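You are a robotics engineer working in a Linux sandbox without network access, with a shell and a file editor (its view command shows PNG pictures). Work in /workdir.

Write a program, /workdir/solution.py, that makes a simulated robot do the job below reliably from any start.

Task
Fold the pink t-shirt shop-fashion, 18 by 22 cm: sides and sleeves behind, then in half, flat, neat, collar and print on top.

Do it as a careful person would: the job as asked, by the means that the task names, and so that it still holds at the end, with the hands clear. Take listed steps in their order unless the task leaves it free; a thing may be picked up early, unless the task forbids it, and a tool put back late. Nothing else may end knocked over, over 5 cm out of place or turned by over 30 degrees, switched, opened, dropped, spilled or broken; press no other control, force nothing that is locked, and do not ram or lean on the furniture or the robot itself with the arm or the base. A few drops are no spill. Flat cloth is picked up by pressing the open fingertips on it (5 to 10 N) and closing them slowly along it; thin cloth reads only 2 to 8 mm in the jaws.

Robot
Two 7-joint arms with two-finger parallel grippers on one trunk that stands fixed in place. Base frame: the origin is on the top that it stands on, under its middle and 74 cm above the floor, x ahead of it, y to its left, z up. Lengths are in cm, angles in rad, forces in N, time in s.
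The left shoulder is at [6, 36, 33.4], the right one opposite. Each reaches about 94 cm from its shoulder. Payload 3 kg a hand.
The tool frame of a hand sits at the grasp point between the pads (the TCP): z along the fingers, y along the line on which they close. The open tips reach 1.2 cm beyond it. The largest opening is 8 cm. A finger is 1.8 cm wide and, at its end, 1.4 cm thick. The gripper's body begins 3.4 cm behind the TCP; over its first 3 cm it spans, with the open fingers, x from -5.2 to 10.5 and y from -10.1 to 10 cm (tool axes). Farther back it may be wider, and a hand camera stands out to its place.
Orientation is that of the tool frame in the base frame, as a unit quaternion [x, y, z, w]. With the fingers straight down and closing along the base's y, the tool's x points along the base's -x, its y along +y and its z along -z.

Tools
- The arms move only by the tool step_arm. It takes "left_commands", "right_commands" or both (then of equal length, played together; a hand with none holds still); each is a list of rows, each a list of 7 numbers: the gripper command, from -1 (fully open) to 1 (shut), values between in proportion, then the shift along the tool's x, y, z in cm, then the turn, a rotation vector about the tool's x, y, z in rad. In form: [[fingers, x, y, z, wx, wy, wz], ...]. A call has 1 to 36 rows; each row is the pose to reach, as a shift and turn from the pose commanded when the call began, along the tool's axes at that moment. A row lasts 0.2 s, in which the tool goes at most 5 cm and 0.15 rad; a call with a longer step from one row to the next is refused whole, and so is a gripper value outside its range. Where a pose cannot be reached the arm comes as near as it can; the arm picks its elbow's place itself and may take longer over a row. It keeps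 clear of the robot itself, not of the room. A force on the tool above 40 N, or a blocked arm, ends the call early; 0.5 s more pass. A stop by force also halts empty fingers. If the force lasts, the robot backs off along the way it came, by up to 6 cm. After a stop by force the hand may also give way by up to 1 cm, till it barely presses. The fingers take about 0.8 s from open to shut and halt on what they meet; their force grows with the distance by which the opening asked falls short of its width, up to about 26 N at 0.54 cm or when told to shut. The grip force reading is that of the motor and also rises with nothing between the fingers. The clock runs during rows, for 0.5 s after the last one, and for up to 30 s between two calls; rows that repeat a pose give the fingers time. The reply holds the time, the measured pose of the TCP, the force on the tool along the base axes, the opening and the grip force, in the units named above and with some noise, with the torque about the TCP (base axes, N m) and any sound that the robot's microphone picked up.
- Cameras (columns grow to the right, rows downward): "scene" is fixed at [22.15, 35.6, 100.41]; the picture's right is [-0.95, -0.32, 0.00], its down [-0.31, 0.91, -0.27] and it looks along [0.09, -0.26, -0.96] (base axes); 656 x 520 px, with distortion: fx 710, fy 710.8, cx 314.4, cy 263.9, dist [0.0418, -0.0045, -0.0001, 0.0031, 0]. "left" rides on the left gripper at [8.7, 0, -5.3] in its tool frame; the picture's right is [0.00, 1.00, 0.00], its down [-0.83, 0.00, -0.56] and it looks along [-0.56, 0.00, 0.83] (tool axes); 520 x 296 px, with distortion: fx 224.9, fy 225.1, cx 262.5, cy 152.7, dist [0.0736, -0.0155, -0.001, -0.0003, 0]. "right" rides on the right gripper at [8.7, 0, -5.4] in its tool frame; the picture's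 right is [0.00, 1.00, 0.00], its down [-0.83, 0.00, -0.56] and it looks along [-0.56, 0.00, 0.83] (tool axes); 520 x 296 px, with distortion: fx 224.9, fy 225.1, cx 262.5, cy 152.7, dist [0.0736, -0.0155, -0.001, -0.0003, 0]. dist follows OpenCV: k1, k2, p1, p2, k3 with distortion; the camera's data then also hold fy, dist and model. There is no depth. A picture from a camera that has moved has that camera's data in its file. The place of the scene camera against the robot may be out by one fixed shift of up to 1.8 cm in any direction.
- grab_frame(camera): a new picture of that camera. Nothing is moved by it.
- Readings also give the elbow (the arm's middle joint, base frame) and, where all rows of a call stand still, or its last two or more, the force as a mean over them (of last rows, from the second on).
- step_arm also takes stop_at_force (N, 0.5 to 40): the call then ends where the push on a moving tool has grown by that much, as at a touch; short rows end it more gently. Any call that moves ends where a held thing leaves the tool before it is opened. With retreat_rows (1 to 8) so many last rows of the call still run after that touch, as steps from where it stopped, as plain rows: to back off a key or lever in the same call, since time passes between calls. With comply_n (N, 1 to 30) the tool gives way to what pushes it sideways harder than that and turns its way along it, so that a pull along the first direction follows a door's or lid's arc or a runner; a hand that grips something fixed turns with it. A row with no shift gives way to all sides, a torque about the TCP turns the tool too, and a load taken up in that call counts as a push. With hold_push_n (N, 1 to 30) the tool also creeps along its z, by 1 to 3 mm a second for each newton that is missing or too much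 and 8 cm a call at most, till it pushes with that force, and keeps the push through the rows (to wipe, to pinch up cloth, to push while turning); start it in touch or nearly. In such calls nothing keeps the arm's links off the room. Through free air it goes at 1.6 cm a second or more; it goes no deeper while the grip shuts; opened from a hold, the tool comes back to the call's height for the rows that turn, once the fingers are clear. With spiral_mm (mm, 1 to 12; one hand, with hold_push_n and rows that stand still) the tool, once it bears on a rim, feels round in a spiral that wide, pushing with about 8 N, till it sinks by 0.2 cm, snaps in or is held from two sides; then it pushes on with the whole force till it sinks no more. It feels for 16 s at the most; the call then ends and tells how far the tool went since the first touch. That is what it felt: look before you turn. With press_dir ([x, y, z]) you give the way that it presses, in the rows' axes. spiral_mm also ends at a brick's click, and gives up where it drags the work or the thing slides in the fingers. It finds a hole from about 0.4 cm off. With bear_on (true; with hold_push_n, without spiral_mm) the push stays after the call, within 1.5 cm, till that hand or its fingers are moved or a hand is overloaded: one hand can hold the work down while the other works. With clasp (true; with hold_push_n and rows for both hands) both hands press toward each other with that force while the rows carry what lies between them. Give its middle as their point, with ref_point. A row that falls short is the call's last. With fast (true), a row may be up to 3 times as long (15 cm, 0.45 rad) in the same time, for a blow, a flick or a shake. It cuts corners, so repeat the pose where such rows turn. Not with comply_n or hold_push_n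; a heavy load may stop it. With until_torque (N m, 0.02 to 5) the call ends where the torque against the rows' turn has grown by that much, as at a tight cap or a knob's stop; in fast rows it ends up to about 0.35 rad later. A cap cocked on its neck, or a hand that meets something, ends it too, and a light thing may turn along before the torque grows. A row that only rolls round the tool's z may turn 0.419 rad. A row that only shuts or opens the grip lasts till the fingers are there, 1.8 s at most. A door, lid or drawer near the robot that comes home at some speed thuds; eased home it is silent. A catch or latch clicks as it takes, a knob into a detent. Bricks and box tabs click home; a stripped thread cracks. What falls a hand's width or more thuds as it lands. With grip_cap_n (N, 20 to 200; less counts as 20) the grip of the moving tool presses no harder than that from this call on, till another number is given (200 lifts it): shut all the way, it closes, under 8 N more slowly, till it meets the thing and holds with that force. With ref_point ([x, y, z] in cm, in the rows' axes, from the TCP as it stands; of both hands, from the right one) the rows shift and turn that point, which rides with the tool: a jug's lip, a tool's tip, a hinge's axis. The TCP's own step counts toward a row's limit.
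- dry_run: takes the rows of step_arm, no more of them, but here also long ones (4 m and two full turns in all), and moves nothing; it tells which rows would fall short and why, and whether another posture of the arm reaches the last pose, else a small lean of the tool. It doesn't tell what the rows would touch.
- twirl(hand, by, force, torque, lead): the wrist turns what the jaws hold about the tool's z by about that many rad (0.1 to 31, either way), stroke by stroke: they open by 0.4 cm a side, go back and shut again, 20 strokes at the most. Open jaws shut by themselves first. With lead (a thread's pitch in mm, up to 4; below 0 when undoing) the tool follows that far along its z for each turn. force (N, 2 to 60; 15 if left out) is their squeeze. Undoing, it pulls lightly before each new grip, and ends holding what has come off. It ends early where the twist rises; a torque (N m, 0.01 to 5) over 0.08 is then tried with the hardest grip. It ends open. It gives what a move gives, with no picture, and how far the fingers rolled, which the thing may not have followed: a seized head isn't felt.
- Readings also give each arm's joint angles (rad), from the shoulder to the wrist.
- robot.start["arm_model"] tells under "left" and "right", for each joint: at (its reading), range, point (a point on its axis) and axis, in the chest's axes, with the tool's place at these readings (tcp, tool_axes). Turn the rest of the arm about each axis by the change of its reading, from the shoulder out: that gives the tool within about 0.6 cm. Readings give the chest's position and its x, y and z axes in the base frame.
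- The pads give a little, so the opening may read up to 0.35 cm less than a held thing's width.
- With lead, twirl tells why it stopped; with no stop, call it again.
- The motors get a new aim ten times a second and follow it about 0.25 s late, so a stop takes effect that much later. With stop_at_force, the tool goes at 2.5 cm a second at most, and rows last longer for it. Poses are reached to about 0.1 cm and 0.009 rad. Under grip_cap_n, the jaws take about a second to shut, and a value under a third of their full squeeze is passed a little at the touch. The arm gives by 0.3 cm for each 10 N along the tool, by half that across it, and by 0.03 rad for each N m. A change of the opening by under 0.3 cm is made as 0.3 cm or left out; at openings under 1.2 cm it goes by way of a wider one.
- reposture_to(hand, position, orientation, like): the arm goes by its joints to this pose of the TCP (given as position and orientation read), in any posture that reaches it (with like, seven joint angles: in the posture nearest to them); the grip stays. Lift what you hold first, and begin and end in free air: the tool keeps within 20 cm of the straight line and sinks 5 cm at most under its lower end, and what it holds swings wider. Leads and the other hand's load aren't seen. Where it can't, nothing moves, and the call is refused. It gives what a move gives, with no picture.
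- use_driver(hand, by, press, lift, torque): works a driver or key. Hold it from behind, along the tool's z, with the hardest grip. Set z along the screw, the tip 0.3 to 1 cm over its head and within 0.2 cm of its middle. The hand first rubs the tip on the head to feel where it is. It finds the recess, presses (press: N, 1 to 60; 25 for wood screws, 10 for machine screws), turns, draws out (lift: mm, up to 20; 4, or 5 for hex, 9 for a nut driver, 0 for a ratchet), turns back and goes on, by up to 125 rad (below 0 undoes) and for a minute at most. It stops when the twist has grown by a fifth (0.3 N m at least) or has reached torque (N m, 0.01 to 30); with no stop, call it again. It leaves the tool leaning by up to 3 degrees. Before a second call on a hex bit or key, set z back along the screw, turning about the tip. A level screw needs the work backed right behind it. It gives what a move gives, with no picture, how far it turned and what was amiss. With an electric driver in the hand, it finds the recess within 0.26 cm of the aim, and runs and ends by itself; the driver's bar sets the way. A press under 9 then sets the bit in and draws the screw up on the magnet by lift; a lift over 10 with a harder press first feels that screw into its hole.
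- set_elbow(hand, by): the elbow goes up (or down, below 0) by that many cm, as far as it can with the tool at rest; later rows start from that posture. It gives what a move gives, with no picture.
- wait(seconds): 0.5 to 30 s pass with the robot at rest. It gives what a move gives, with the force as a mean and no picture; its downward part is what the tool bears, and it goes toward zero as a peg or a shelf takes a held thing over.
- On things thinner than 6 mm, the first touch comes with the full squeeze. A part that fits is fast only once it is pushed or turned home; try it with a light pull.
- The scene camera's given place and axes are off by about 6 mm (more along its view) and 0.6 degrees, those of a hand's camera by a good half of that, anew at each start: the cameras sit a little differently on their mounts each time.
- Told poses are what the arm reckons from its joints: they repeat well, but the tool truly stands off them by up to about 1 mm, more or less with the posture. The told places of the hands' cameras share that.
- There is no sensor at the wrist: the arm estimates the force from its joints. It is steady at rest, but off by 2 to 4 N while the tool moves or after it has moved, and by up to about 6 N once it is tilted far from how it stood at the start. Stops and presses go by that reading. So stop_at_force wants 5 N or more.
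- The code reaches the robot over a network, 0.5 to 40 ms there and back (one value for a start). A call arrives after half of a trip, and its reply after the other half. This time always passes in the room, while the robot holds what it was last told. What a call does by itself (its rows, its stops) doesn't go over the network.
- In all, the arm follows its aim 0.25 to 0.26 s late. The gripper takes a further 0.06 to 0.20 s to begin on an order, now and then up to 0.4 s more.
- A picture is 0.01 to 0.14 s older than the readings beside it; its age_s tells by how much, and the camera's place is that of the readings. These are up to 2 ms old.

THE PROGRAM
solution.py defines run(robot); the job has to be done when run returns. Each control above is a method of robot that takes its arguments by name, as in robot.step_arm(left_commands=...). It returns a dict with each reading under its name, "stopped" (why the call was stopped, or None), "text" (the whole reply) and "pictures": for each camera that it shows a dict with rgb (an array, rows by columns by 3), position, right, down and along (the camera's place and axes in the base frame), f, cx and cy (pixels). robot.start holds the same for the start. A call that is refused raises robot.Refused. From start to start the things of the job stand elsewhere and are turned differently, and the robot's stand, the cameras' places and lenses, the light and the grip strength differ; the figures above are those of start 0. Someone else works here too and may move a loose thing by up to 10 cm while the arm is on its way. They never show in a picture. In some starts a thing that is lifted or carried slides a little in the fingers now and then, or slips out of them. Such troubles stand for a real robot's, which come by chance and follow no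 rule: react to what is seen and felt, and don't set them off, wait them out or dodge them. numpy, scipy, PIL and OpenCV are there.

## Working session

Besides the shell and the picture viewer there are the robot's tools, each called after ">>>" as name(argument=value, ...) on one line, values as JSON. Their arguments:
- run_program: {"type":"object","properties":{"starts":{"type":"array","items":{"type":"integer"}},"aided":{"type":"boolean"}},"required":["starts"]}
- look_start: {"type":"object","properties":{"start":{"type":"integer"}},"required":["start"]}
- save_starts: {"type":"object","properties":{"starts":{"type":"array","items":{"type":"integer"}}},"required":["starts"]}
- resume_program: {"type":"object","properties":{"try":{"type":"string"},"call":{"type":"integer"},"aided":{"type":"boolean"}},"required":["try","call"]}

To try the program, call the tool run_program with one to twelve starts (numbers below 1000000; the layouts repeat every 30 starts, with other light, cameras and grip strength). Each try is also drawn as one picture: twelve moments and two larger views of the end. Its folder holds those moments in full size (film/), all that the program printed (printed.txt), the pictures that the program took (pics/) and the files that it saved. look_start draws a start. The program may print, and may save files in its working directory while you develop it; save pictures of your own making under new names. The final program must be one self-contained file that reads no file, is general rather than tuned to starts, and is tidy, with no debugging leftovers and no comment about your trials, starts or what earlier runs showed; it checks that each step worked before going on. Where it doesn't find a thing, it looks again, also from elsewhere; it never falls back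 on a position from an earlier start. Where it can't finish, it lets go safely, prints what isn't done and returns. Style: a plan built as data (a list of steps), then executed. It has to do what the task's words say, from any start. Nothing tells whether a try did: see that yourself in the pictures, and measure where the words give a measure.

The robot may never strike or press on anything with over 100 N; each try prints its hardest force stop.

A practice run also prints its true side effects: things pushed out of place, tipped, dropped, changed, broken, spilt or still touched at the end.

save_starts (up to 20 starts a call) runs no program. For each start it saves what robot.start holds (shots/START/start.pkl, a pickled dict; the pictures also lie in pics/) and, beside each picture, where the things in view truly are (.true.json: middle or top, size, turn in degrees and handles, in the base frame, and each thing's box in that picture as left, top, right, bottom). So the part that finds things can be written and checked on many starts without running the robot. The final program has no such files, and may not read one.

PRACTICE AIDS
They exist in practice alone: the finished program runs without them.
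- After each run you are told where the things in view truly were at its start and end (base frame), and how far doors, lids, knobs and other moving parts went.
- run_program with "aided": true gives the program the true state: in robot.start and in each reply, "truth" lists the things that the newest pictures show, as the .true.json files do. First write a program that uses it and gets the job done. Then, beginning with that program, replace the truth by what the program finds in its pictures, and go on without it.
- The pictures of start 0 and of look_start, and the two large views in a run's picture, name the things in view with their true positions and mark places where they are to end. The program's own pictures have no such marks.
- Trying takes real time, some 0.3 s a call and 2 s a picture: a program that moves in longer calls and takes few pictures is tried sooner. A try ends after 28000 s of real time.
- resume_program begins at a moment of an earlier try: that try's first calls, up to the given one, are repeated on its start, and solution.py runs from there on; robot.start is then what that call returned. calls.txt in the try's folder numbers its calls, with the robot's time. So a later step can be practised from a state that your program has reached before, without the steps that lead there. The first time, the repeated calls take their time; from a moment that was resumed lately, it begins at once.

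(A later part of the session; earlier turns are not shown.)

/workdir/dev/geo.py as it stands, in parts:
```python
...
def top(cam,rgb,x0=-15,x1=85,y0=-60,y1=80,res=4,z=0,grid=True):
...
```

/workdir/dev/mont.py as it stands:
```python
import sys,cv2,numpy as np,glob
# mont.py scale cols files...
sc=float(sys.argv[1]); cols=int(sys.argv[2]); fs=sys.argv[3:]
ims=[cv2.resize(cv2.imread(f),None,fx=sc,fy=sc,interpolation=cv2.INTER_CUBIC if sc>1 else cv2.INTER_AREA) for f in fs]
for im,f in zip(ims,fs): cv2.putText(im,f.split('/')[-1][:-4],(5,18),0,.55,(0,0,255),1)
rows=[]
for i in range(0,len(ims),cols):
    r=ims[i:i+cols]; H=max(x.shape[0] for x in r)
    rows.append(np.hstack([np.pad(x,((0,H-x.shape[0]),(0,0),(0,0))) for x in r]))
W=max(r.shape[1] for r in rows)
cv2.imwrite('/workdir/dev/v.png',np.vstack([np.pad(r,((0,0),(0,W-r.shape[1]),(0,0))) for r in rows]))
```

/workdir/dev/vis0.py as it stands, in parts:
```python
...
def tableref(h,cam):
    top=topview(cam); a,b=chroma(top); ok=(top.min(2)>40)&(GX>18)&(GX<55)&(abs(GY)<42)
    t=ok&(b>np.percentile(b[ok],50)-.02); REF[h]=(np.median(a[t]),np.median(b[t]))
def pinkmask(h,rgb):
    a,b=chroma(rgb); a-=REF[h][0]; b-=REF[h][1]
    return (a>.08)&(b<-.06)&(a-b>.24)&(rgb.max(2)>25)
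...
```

>>> run_program(starts=[0,1,2,3,4,5,6,7,8,12,14,27], aided=true)

```text
start 0: the program ran to its end; ended at 71 s after 44 calls; force stops 0; side effects: none; picture: runs/008_start0/film.png
truly, at the start (base frame, cm): pink t-shirt middle [28.0, 33.8, 2.2], its own corners (two of the hem, then the upper outer ends) [[31.8, 29.7, 0.3], [27.3, 34.0, 0.2], [32.9, 38.8, 0.1], [18.4, 26.1, 0.2]], the middle of its top edge [23.3, 37.1, 0.2], 22% lying open; gear clock leaflet middle [50.3, 76.5, 9.3], turned -90.0 degrees
truly, at the end (base frame, cm): pink t-shirt middle [33.8, -0.8, 0.9], its own corners (two of the hem, then the upper outer ends) [[47.9, -16.8, 0.2], [48.9, 12.4, 0.2], [27.3, 23.5, 1.6], [28.5, -24.8, 0.1]], the middle of its top edge [34.5, -0.4, 0.6], 59% lying open
46.307275242277214 50.18 [[47.9, -16.8, 0.2], [48.9, 12.4, 0.2], [27.3, 23.5, 1.6], [28.5, -24.8, 0.1]] 0.59

start 1: the program ran to its end; ended at 75 s after 44 calls; force stops 0; side effects: none; picture: runs/008_start1/film.png
truly, at the start (base frame, cm): pink t-shirt middle [29.2, 36.5, 2.2], its own corners (two of the hem, then the upper outer ends) [[33.5, 32.9, 0.3], [28.5, 36.6, 0.2], [33.5, 42.1, 0.1], [20.7, 27.7, 0.2]], the middle of its top edge [24.1, 39.2, 0.2], 22% lying open
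truly, at the end (base frame, cm): pink t-shirt middle [36.5, -0.5, 0.9], its own corners (two of the hem, then the upper outer ends) [[44.7, 4.0, 2.0], [26.8, 26.2, 0.9], [46.4, 10.9, 0.1], [27.3, -25.9, 0.7]], the middle of its top edge [48.5, -12.6, 0.8], 61% lying open
46.39992141182684 50.3 [[44.7, 4.0, 2.0], [26.8, 26.2, 0.9], [46.4, 10.9, 0.1], [27.3, -25.9, 0.7]] 0.61

start 2: the program ran to its end; ended at 64 s after 44 calls; force stops 0; side effects: none; picture: runs/008_start2/film.png
truly, at the start (base frame, cm): pink t-shirt middle [32.2, 25.9, 2.2], its own corners (two of the hem, then the upper outer ends) [[33.6, 20.5, 0.3], [31.7, 26.4, 0.2], [38.9, 27.9, 0.1], [20.1, 23.7, 0.2]], the middle of its top edge [29.7, 31.1, 0.2], 22% lying open
truly, at the end (base frame, cm): pink t-shirt middle [34.8, 0.1, 0.9], its own corners (two of the hem, then the upper outer ends) [[37.9, 7.7, 0.2], [25.8, 26.2, 1.1], [50.1, 10.1, 0.1], [25.7, -24.8, 1.1]], the middle of its top edge [46.0, -13.7, 0.3], 65% lying open
44.61987034527924 48.41 [[37.9, 7.7, 0.2], [25.8, 26.2, 1.1], [50.1, 10.1, 0.1], [25.7, -24.8, 1.1]] 0.65

start 3: the program crashed; ended at 47 s after 32 calls; force stops 0; side effects: none; picture: runs/008_start3/film.png
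truly, at the start (base frame, cm): pink t-shirt middle [35.5, 28.7, 2.2], its own corners (two of the hem, then the upper outer ends) [[38.5, 24.0, 0.3], [34.9, 29.0, 0.2], [41.2, 32.8, 0.1], [24.7, 22.8, 0.2]], the middle of its top edge [31.4, 32.8, 0.2], 22% lying open; gear clock leaflet middle [60.4, 71.5, 9.3], turned -90.0 degrees
truly, at the end (base frame, cm): pink t-shirt middle [42.8, -10.5, 3.5], its own corners (two of the hem, then the upper outer ends) [[41.3, -12.5, 2.0], [33.5, -16.9, 0.2], [43.9, -5.4, 0.1], [41.2, -11.4, 9.1]], the middle of its top edge [46.2, -17.3, 2.9], 18% lying open
Traceback (most recent call last):
  File "solution.py", line 166, in run
    L=airgrasp(b,h); log('L',L)
  File "solution.py", line 148, in airgrasp
    p=meet(rs); log('tip',p.round(1),rs); R=ori(-90*s,68); a=R[:,2]
  File "solution.py", line 138, in meet
    for o,d in rs:
        ^^^
TypeError: cannot unpack non-iterable NoneType object

start 4: the program ran to its end; ended at 70 s after 44 calls; force stops 0; side effects: none; picture: runs/008_start4/film.png
truly, at the start (base frame, cm): pink t-shirt middle [33.5, 23.7, 2.2], its own corners (two of the hem, then the upper outer ends) [[37.1, 19.4, 0.3], [32.9, 24.0, 0.2], [38.7, 28.5, 0.1], [23.5, 16.6, 0.2]], the middle of its top edge [29.0, 27.3, 0.2], 22% lying open; gear clock leaflet middle [60.3, 71.5, 9.3], turned -90.0 degrees
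truly, at the end (base frame, cm): pink t-shirt middle [45.7, 21.5, 2.2], its own corners (two of the hem, then the upper outer ends) [[44.6, 18.4, 1.4], [24.9, 23.9, 1.0], [56.2, 25.8, 0.1], [39.1, 16.4, 0.1]], the middle of its top edge [54.1, 19.1, 0.2], 27% lying open
45.98097380919569 50.019999999999996 [[44.6, 18.4, 1.4], [24.9, 23.9, 1.0], [56.2, 25.8, 0.1], [39.1, 16.4, 0.1]] 0.27

start 5: the program ran to its end; ended at 66 s after 44 calls; force stops 0; side effects: none; picture: runs/008_start5/film.png
truly, at the start (base frame, cm): pink t-shirt middle [25.8, 23.6, 2.2], its own corners (two of the hem, then the upper outer ends) [[28.3, 18.6, 0.3], [25.2, 24.0, 0.2], [31.9, 27.1, 0.1], [14.5, 18.8, 0.2]], the middle of its top edge [22.2, 28.1, 0.2], 22% lying open; gear clock leaflet middle [55.4, 71.5, 9.3], turned -90.0 degrees
truly, at the end (base frame, cm): pink t-shirt middle [46.7, 25.0, 2.1], its own corners (two of the hem, then the upper outer ends) [[47.0, 37.8, 0.7], [30.5, 29.7, 0.4], [49.4, 37.1, 0.1], [42.1, 7.0, 0.6]], the middle of its top edge [53.2, 21.0, 0.2], 32% lying open
53.0113387964777 57.03 [[47.0, 37.8, 0.7], [30.5, 29.7, 0.4], [49.4, 37.1, 0.1], [42.1, 7.0, 0.6]] 0.32

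start 6: the program ran to its end; ended at 68 s after 44 calls; force stops 0; side effects: none; picture: runs/008_start6/film.png
truly, at the start (base frame, cm): pink t-shirt middle [36.6, 26.9, 2.2], its own corners (two of the hem, then the upper outer ends) [[37.1, 21.4, 0.3], [36.2, 27.5, 0.2], [43.6, 27.9, 0.1], [24.3, 26.7, 0.2]], the middle of its top edge [34.9, 32.4, 0.2], 22% lying open; gear clock leaflet middle [60.3, 71.5, 9.3], turned -90.0 degrees
truly, at the end (base frame, cm): pink t-shirt middle [35.2, -0.1, 0.8], its own corners (two of the hem, then the upper outer ends) [[43.4, 3.6, 0.7], [27.2, 26.4, 1.0], [48.1, 9.5, 0.1], [29.5, -23.6, 2.2]], the middle of its top edge [46.4, -13.3, 0.4], 61% lying open
47.210547624765084 51.17 [[43.4, 3.6, 0.7], [27.2, 26.4, 1.0], [48.1, 9.5, 0.1], [29.5, -23.6, 2.2]] 0.61

start 7: the program crashed; ended at 48 s after 33 calls; force stops 2, the hardest at 50 N; side effects: none; picture: runs/008_start7/film.png
truly, at the start (base frame, cm): pink t-shirt middle [33.1, 37.7, 2.2], its own corners (two of the hem, then the upper outer ends) [[36.2, 33.0, 0.3], [32.4, 38.0, 0.2], [38.6, 41.9, 0.1], [22.4, 31.4, 0.1]], the middle of its top edge [28.9, 41.6, 0.2], 22% lying open; gear clock leaflet middle [60.3, 76.5, 9.3], turned -90.0 degrees
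truly, at the end (base frame, cm): pink t-shirt middle [44.0, 2.4, 2.0], its own corners (two of the hem, then the upper outer ends) [[41.6, 1.6, 0.2], [43.9, 0.5, 0.5], [40.1, -3.1, 0.1], [39.1, 14.0, 0.1]], the middle of its top edge [45.8, 2.3, 0.2], 25% lying open
Traceback (most recent call last):
  File "solution.py", line 166, in run
    L=airgrasp(b,h); log('L',L)
  File "solution.py", line 150, in airgrasp
    b.go({h:(g-a*8,R,-1.)},tag='near'); b.snap(h,name='near')
    ~~~~^^^^^^^^^^^^^^^^^^^^^^^^^^^^^^
  File "solution.py", line 48, in go
    s.play(s.traj(ways,v,w),**kw); s.log(tag); return s.last
    ~~~~~~^^^^^^^^^^^^^^^^^^^^^^^
  File "solution.py", line 27, in play
    s.last=s.r.step_arm(**a,**kw)
           ~~~~~~~~~~~~^^^^^^^^^^
Refused: 151.95267186908893 is not a number from -150 to 150

start 8: the program ran to its end; ended at 66 s after 44 calls; force stops 0; side effects: none; picture: runs/008_start8/film.png
truly, at the start (base frame, cm): pink t-shirt middle [29.0, 20.4, 2.2], its own corners (two of the hem, then the upper outer ends) [[30.4, 15.0, 0.3], [28.6, 20.9, 0.2], [35.8, 22.4, 0.1], [16.9, 18.3, 0.2]], the middle of its top edge [26.5, 25.6, 0.2], 22% lying open; gear clock leaflet middle [55.4, 71.5, 9.3], turned -90.0 degrees
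truly, at the end (base frame, cm): pink t-shirt middle [34.8, -0.3, 0.8], its own corners (two of the hem, then the upper outer ends) [[44.2, 3.6, 1.5], [24.9, 26.1, 1.0], [48.7, 10.4, 0.1], [28.5, -25.2, 3.0]], the middle of its top edge [45.7, -13.4, 0.3], 62% lying open
45.185052175729396 49.22 [[44.2, 3.6, 1.5], [24.9, 26.1, 1.0], [48.7, 10.4, 0.1], [28.5, -25.2, 3.0]] 0.62

start 12: the program ran to its end; ended at 69 s after 44 calls; force stops 0; side effects: none; picture: runs/008_start12/film.png
truly, at the start (base frame, cm): pink t-shirt middle [30.8, 43.1, 2.2], its own corners (two of the hem, then the upper outer ends) [[32.4, 37.8, 0.3], [30.3, 43.6, 0.2], [37.4, 45.5, 0.1], [18.8, 40.4, 0.2]], the middle of its top edge [28.0, 48.2, 0.2], 22% lying open; gear clock leaflet middle [60.3, 86.5, 9.3], turned -90.0 degrees
truly, at the end (base frame, cm): pink t-shirt middle [34.3, -1.5, 1.0], its own corners (two of the hem, then the upper outer ends) [[36.6, -0.1, 0.6], [26.2, 23.6, 0.4], [48.3, 8.8, 0.1], [22.7, -25.0, 0.6]], the middle of its top edge [45.6, -14.8, 1.0], 65% lying open
47.01895145621839 50.93 [[36.6, -0.1, 0.6], [26.2, 23.6, 0.4], [48.3, 8.8, 0.1], [22.7, -25.0, 0.6]] 0.65

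start 14: the program ran to its end; ended at 74 s after 44 calls; force stops 0; side effects: none; picture: runs/008_start14/film.png
truly, at the start (base frame, cm): pink t-shirt middle [25.0, 52.8, 2.2], its own corners (two of the hem, then the upper outer ends) [[25.1, 47.2, 0.3], [24.6, 53.4, 0.2], [32.0, 53.3, 0.1], [12.7, 53.3, 0.2]], the middle of its top edge [23.6, 58.4, 0.2], 22% lying open
truly, at the end (base frame, cm): pink t-shirt middle [32.2, -3.1, 1.4], its own corners (two of the hem, then the upper outer ends) [[45.5, 3.6, 0.5], [29.3, 24.6, 0.2], [46.7, 1.0, 0.5], [28.2, -27.0, 0.6]], the middle of its top edge [30.9, -18.6, 2.6], 41% lying open
47.710028513776464 51.599999999999994 [[45.5, 3.6, 0.5], [29.3, 24.6, 0.2], [46.7, 1.0, 0.5], [28.2, -27.0, 0.6]] 0.41

start 27: the program ran to its end; ended at 70 s after 44 calls; force stops 0; side effects: none; picture: runs/008_start27/film.png
truly, at the start (base frame, cm): pink t-shirt middle [35.3, 44.6, 2.2], its own corners (two of the hem, then the upper outer ends) [[38.6, 40.1, 0.3], [34.6, 44.9, 0.2], [40.6, 49.1, 0.1], [24.9, 37.9, 0.2]], the middle of its top edge [30.9, 48.4, 0.2], 22% lying open
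truly, at the end (base frame, cm): pink t-shirt middle [37.6, 1.0, 1.0], its own corners (two of the hem, then the upper outer ends) [[46.0, 4.9, 3.1], [25.2, 26.3, 1.2], [47.8, 13.8, 0.1], [28.9, -25.1, 0.7]], the middle of its top edge [49.0, -9.8, 0.6], 57% lying open
45.78660439610065 49.64 [[46.0, 4.9, 3.1], [25.2, 26.3, 1.2], [47.8, 13.8, 0.1], [28.9, -25.1, 0.7]] 0.57
```

```bash
cd /workdir; python3 dev/mont.py 0.75 4 $(for i in 0 1 2 4 5 6 8 12 14 27; do ls runs/008_start$i/top_*.png; done); for i in 0 3 4 5 7; do echo == $i; grep -E "^tip|^L |airshut|REACH|stretch" runs/008_start$i/log.txt | cut -c1-175 | sed 's/\[(array.*//'; done
```

```text
== 0
tip [38.3 -0.  34.1] 
[airshut] t=29.8 real=342 stop=None  | l [40.0, -2.63, 69.91] F[0.6, -2.3, -2.6] o0.7 g5.0 | r [38.33, 0.42, 35.62] F[1.6, 1.8, -0.5] o0.15 g26.5
L 34.062316564350716
tip [36.1  5.4 19.5] 
[airshut] t=41.0 real=449 stop=None  | l [36.03, 4.95, 21.11] F[1.2, -5.2, -3.4] o0.18 g23.6 | r [39.89, 2.92, 70.08] F[-1.3, -0.1, -1.0] o0.15 g25.7
L 48.800247561911775
tip [39.7 -3.2 22. ] 
[airshut] t=57.0 real=612 stop=None  | l [40.0, -3.01, 70.06] F[0.0, -2.1, -2.7] o0.18 g23.2 | r [39.64, -2.69, 23.6] F[1.1, 3.6, 0.5] o0.29 g4.5
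L 46.307275242277214
[stretch] t=62.8 real=666 stop=None  | l [47.99, 25.6, 42.0] F[-0.1, -2.6, -0.9] o0.18 g23.2 | r [48.01, -25.58, 42.02] F[0.2, 3.6, 0.7] o0.31 g4.4
== 3
tip [38.3  0.6 34.7] 
[airshut] t=28.1 real=345 stop=None  | l [40.15, -2.82, 69.77] F[0.0, -1.4, -1.2] o0.68 g9.1 | r [38.33, 1.08, 36.35] F[-2.0, 2.7, 0.0] o0.25 g42.8
L 33.25943221584474
tip [42.5 14.4 24.4] 
[airshut] t=39.5 real=474 stop=None  | l [42.45, 13.84, 25.96] F[0.0, -2.6, -0.3] o0.0 g33.7 | r [39.93, 3.0, 69.98] F[-1.1, 2.3, -0.5] o0.25 g42.7
L 43.85794740384988
== 4
tip [38.5 -2.4 32.3] 
[airshut] t=29.4 real=337 stop=None  | l [40.0, -3.08, 69.64] F[1.3, 0.1, -0.9] o0.7 g4.7 | r [38.53, -1.95, 33.99] F[-2.5, -1.0, 0.5] o0.23 g33.7
L 35.582863528580226
tip [36.3  2.3 22.2] 
[airshut] t=44.5 real=487 stop=None  | l [36.25, 1.81, 23.82] F[1.7, -1.4, 0.3] o0.27 g12.2 | r [39.96, 2.96, 70.11] F[-0.8, 0.3, -0.7] o0.23 g34.0
L 46.214584897787375
tip [36.3 -4.  22.3] 
[airshut] t=56.4 real=595 stop=None  | l [40.02, -2.94, 70.09] F[2.7, -2.2, 0.9] o0.27 g11.8 | r [36.33, -3.53, 23.88] F[-1.8, -0.9, 2.5] o0.0 g25.6
L 45.98097380919569
[stretch] t=62.1 real=639 stop=None  | l [48.02, 25.53, 41.96] F[0.6, -0.6, 1.1] o0.27 g11.6 | r [47.92, -25.49, 42.07] F[-0.8, -0.8, -0.9] o0.0 g25.3
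== 5
tip [37.7 -0.5 37.4] 
[airshut] t=26.0 real=297 stop=None  | l [40.14, -2.96, 69.81] F[0.6, 1.5, -0.2] o0.65 g15.6 | r [37.7, -0.1, 39.0] F[0.9, -5.5, 0.8] o0.25 g20.9
L 30.574946018504242
tip [34.3  3.3 24.6] 
[airshut] t=38.9 real=437 stop=None  | l [34.24, 2.92, 26.22] F[-0.5, 2.0, -0.2] o0.19 g20.9 | r [40.03, 2.9, 70.04] F[-1.0, -3.0, -0.7] o0.25 g21.1
L 43.651508093090015
tip [42.   5.6 15.3] 
[airshut] t=51.0 real=553 stop=None  | l [40.09, -3.07, 70.04] F[0.4, 0.5, -0.9] o0.15 g21.5 | r [42.01, 6.16, 16.88] F[-0.1, -7.2, 1.2] o0.0 g16.6
L 53.0113387964777
[stretch] t=56.6 real=606 stop=None  | l [48.05, 29.03, 42.17] F[0.4, 0.7, 0.2] o0.12 g21.3 | r [48.03, -29.0, 41.98] F[0.6, -2.7, 0.3] o0.0 g16.3
== 7
tip [37.8 -1.4 34. ] 
[airshut] t=28.7 real=352 stop=None  | l [40.31, -2.76, 69.84] F[0.8, 0.4, -0.4] o0.61 g6.3 | r [37.83, -0.95, 35.59] F[-1.0, 0.8, -0.2] o0.0 g28.3
L 34.0167316291563
tip [46.2 -8.4  1.2] 
[airshut] t=39.4 real=436 stop=stopped in row 3 (left hand): the force on th  | l [46.28, -2.76, 6.79] F[1.0, 1.1, 3.5] o8.0 g0.0 | r [39.99, 2.96, 70.15] F[-0.1, 1.6, 1.2] o0
L 67.18300853922624
tip [  52.5  424.3 -272.3] 
```

View /workdir/dev/v.png

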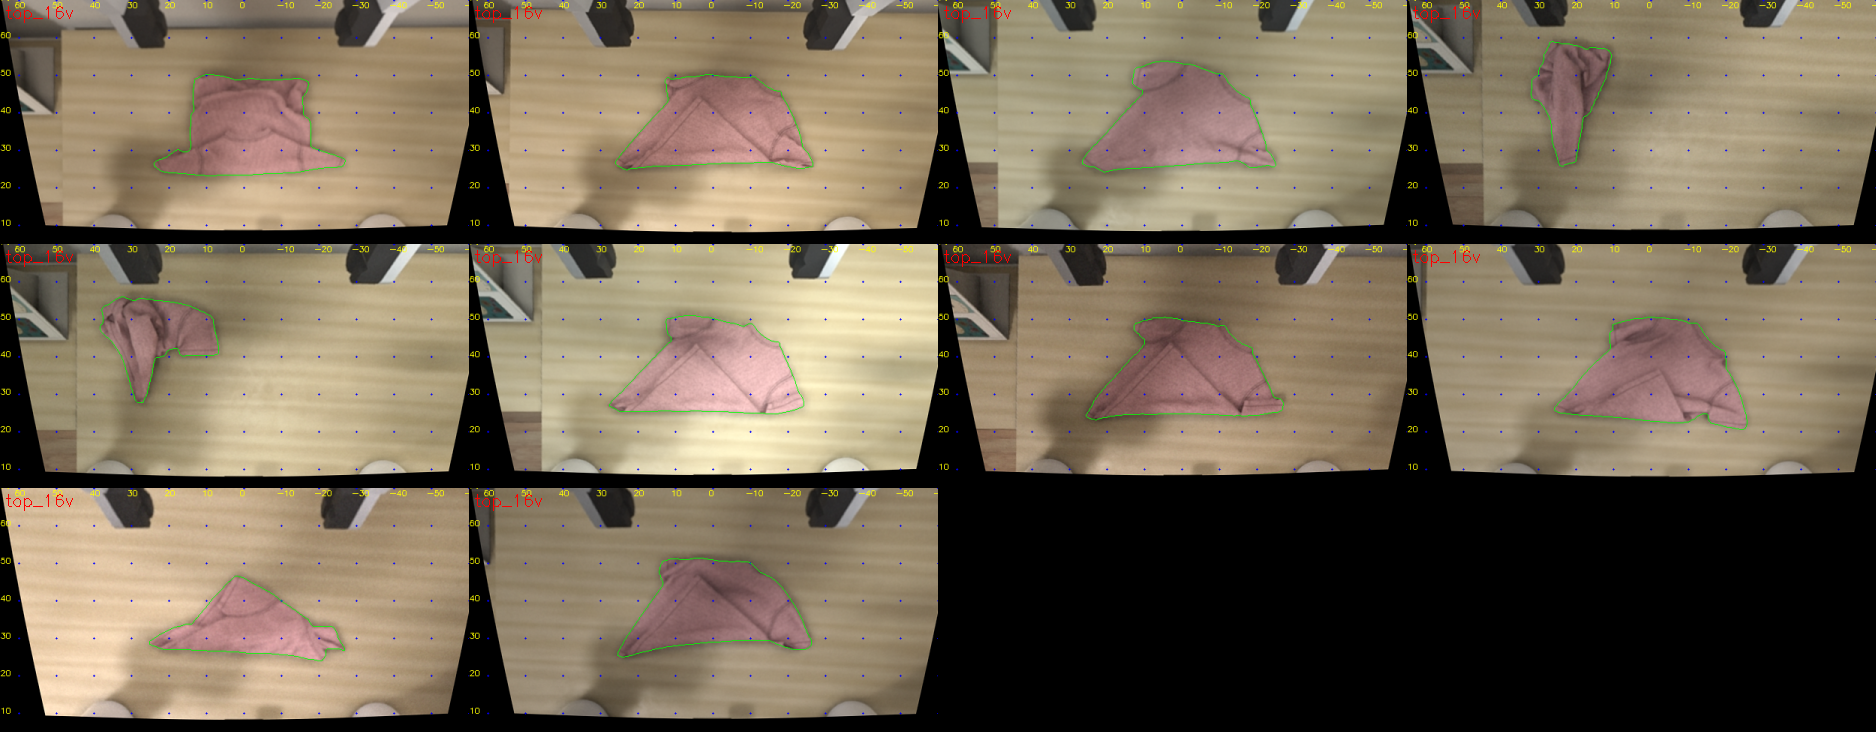

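```bash
cd /workdir/dev; cat > sv.py <<'E'
import sys,pickle,glob,numpy as np,cv2,os
os.chdir('/workdir/dev')
exec(open('lib0.py').read()); exec(open('vis0.py').read())
rows=[]
for st,i in ((3,1),(4,2),(5,2),(7,0),(14,2),(1,2)):
    d=f'../runs/008_start{st}/'; fs=sorted(glob.glob(d+'snap_*.pkl'))
    for f in fs[:2]:
        for h,c in pickle.load(open(f,'rb')).items(): tableref(h,c)
    r=[]
    for f in fs[2+4*i:6+4*i]:
        (h,c),=pickle.load(open(f,'rb')).items(); im=c['rgb'].copy()
        cv2.drawContours(im,cv2.findContours(pinkmask(h,c['rgb']).astype(np.uint8),cv2.RETR_LIST,cv2.CHAIN_APPROX_NONE)[0],-1,(0,255,0),1)
        r.append(im[::-1,::-1][:,60:460])
    rows.append(np.hstack(r))
cv2.imwrite('v.png',np.vstack(rows)[:,:,::-1])
E
python3 sv.py
```

```text
(no output)
```

View /workdir/dev/v.png

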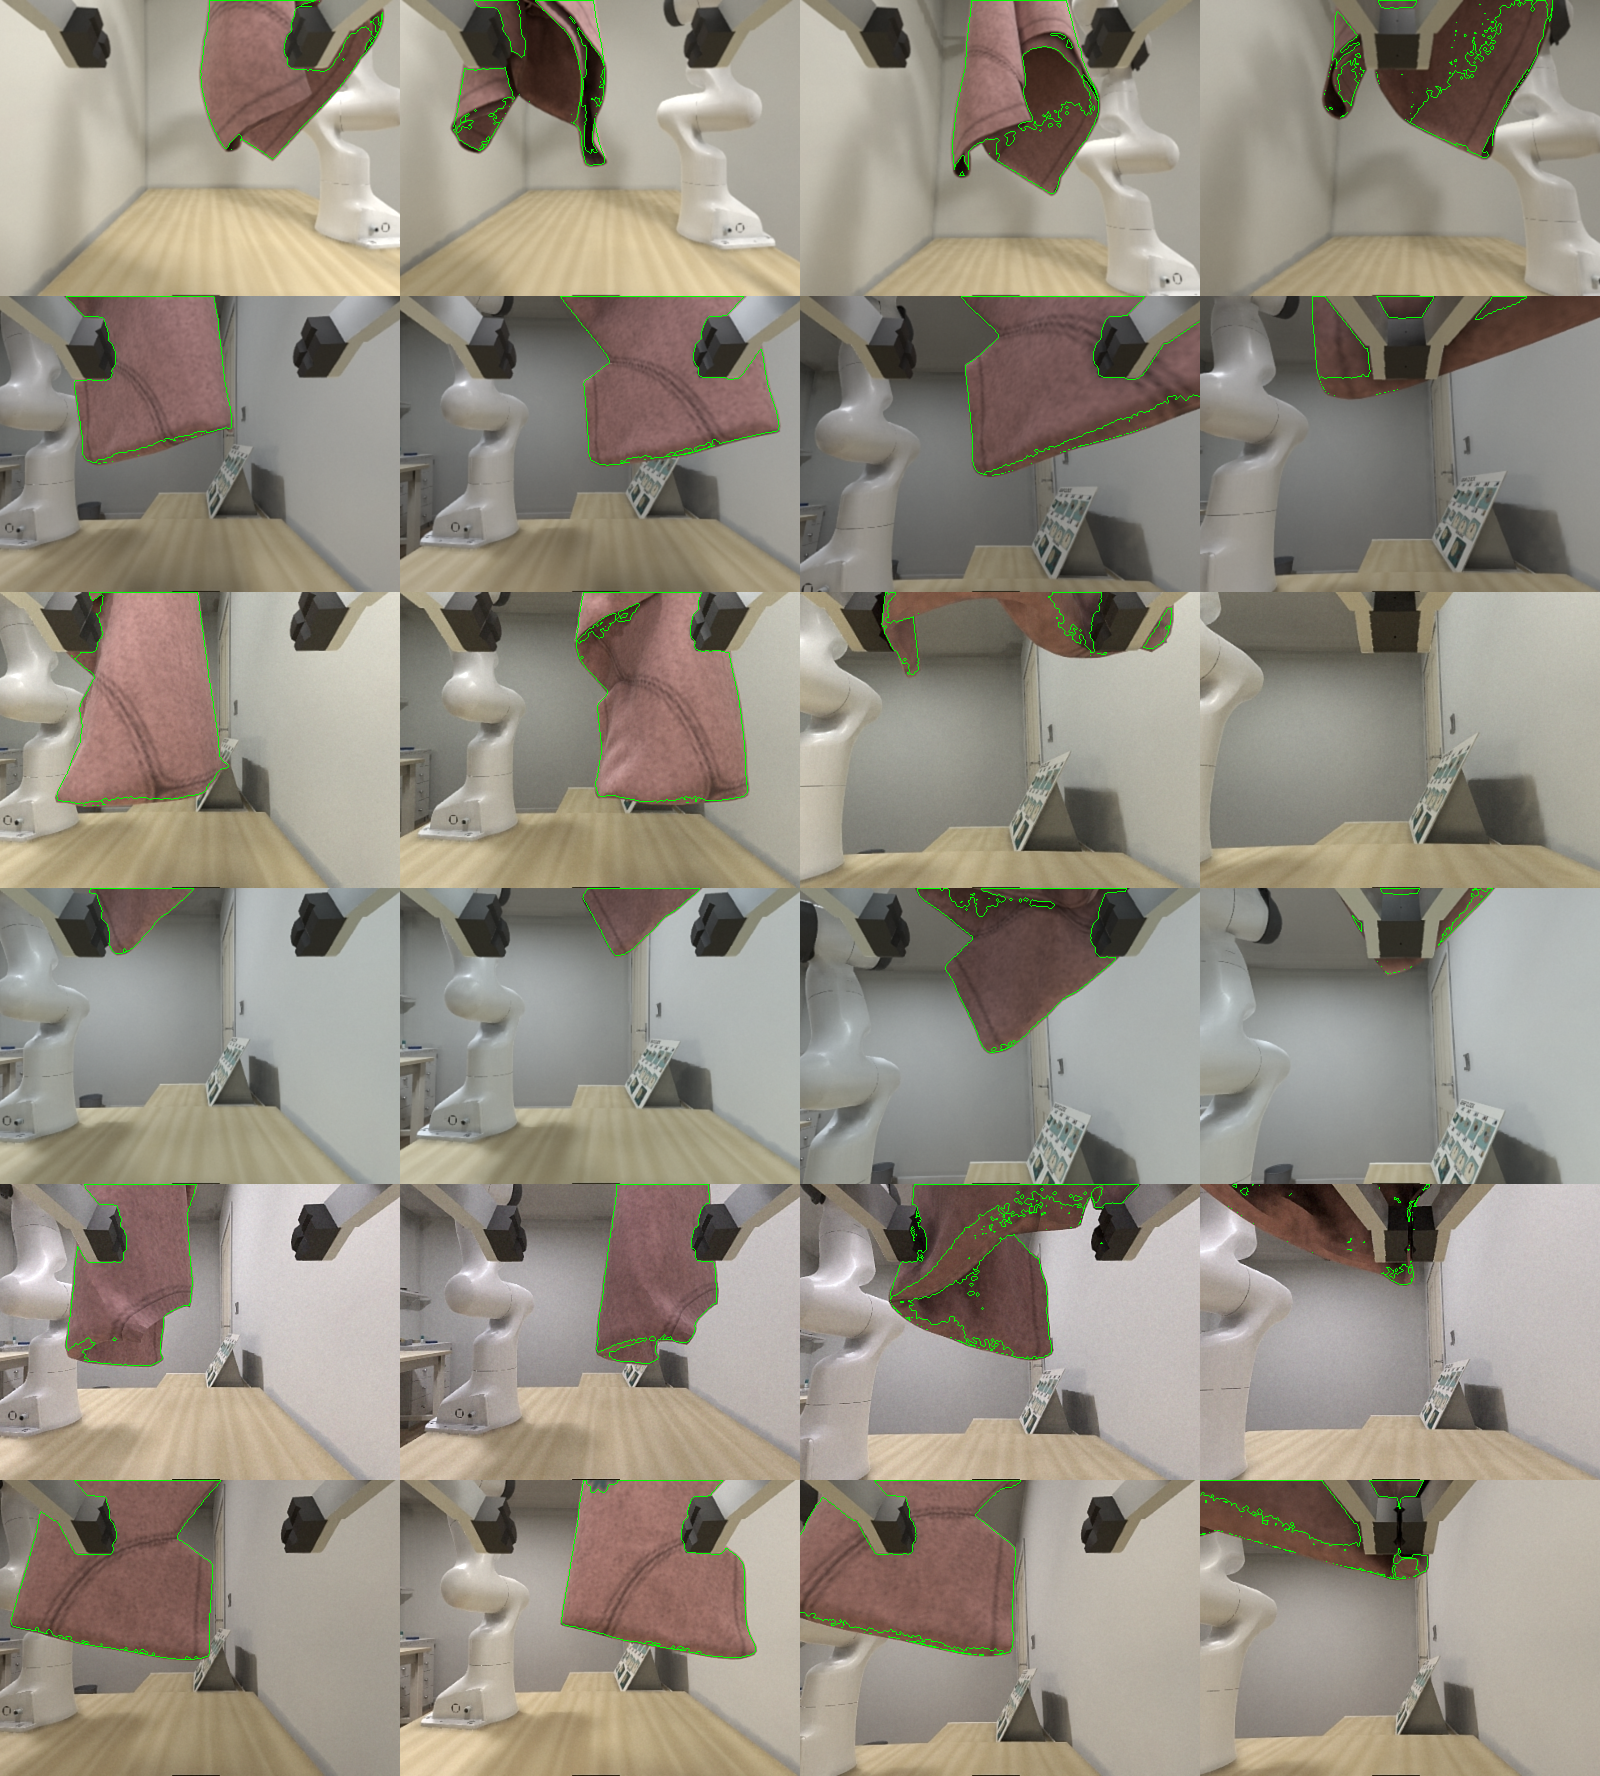

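```bash
cd /workdir/dev; cat > zoom.py <<'E'
import sys,pickle,numpy as np,cv2,os
os.chdir('/workdir/dev')
from geo import *
# zoom.py cols x0 x1 y0 y1 res files
cols=int(sys.argv[1]); x0,x1,y0,y1,res=map(float,sys.argv[2:7]); ims=[]
for f in sys.argv[7:]:
    f=f if f.startswith('/') else '/workdir/'+f
    c=list(pickle.load(open(f,'rb')).values())[0]
    im=top(c,c['rgb'],x0,x1,y0,y1,res,z=.3); cv2.putText(im,f.split('/')[-2][-7:]+' '+f.split('/')[-1][5:-4],(25,im.shape[0]-6),0,.45,(255,0,0),1); ims.append(im)
while len(ims)%cols: ims.append(0*ims[0])
cv2.imwrite('v.png',np.vstack([np.hstack(ims[i:i+cols]) for i in range(0,len(ims),cols)])[:,:,::-1])
E
python3 zoom.py 2 20 56 -30 30 13 runs/008_start{0,2,6,8}/snap_15.pkl; tail -3 ../runs/008_start6/calls.txt
```

```text
42 66.9 s step_arm
43 68.1 s step_arm
44 68.1 s grab_frame
```

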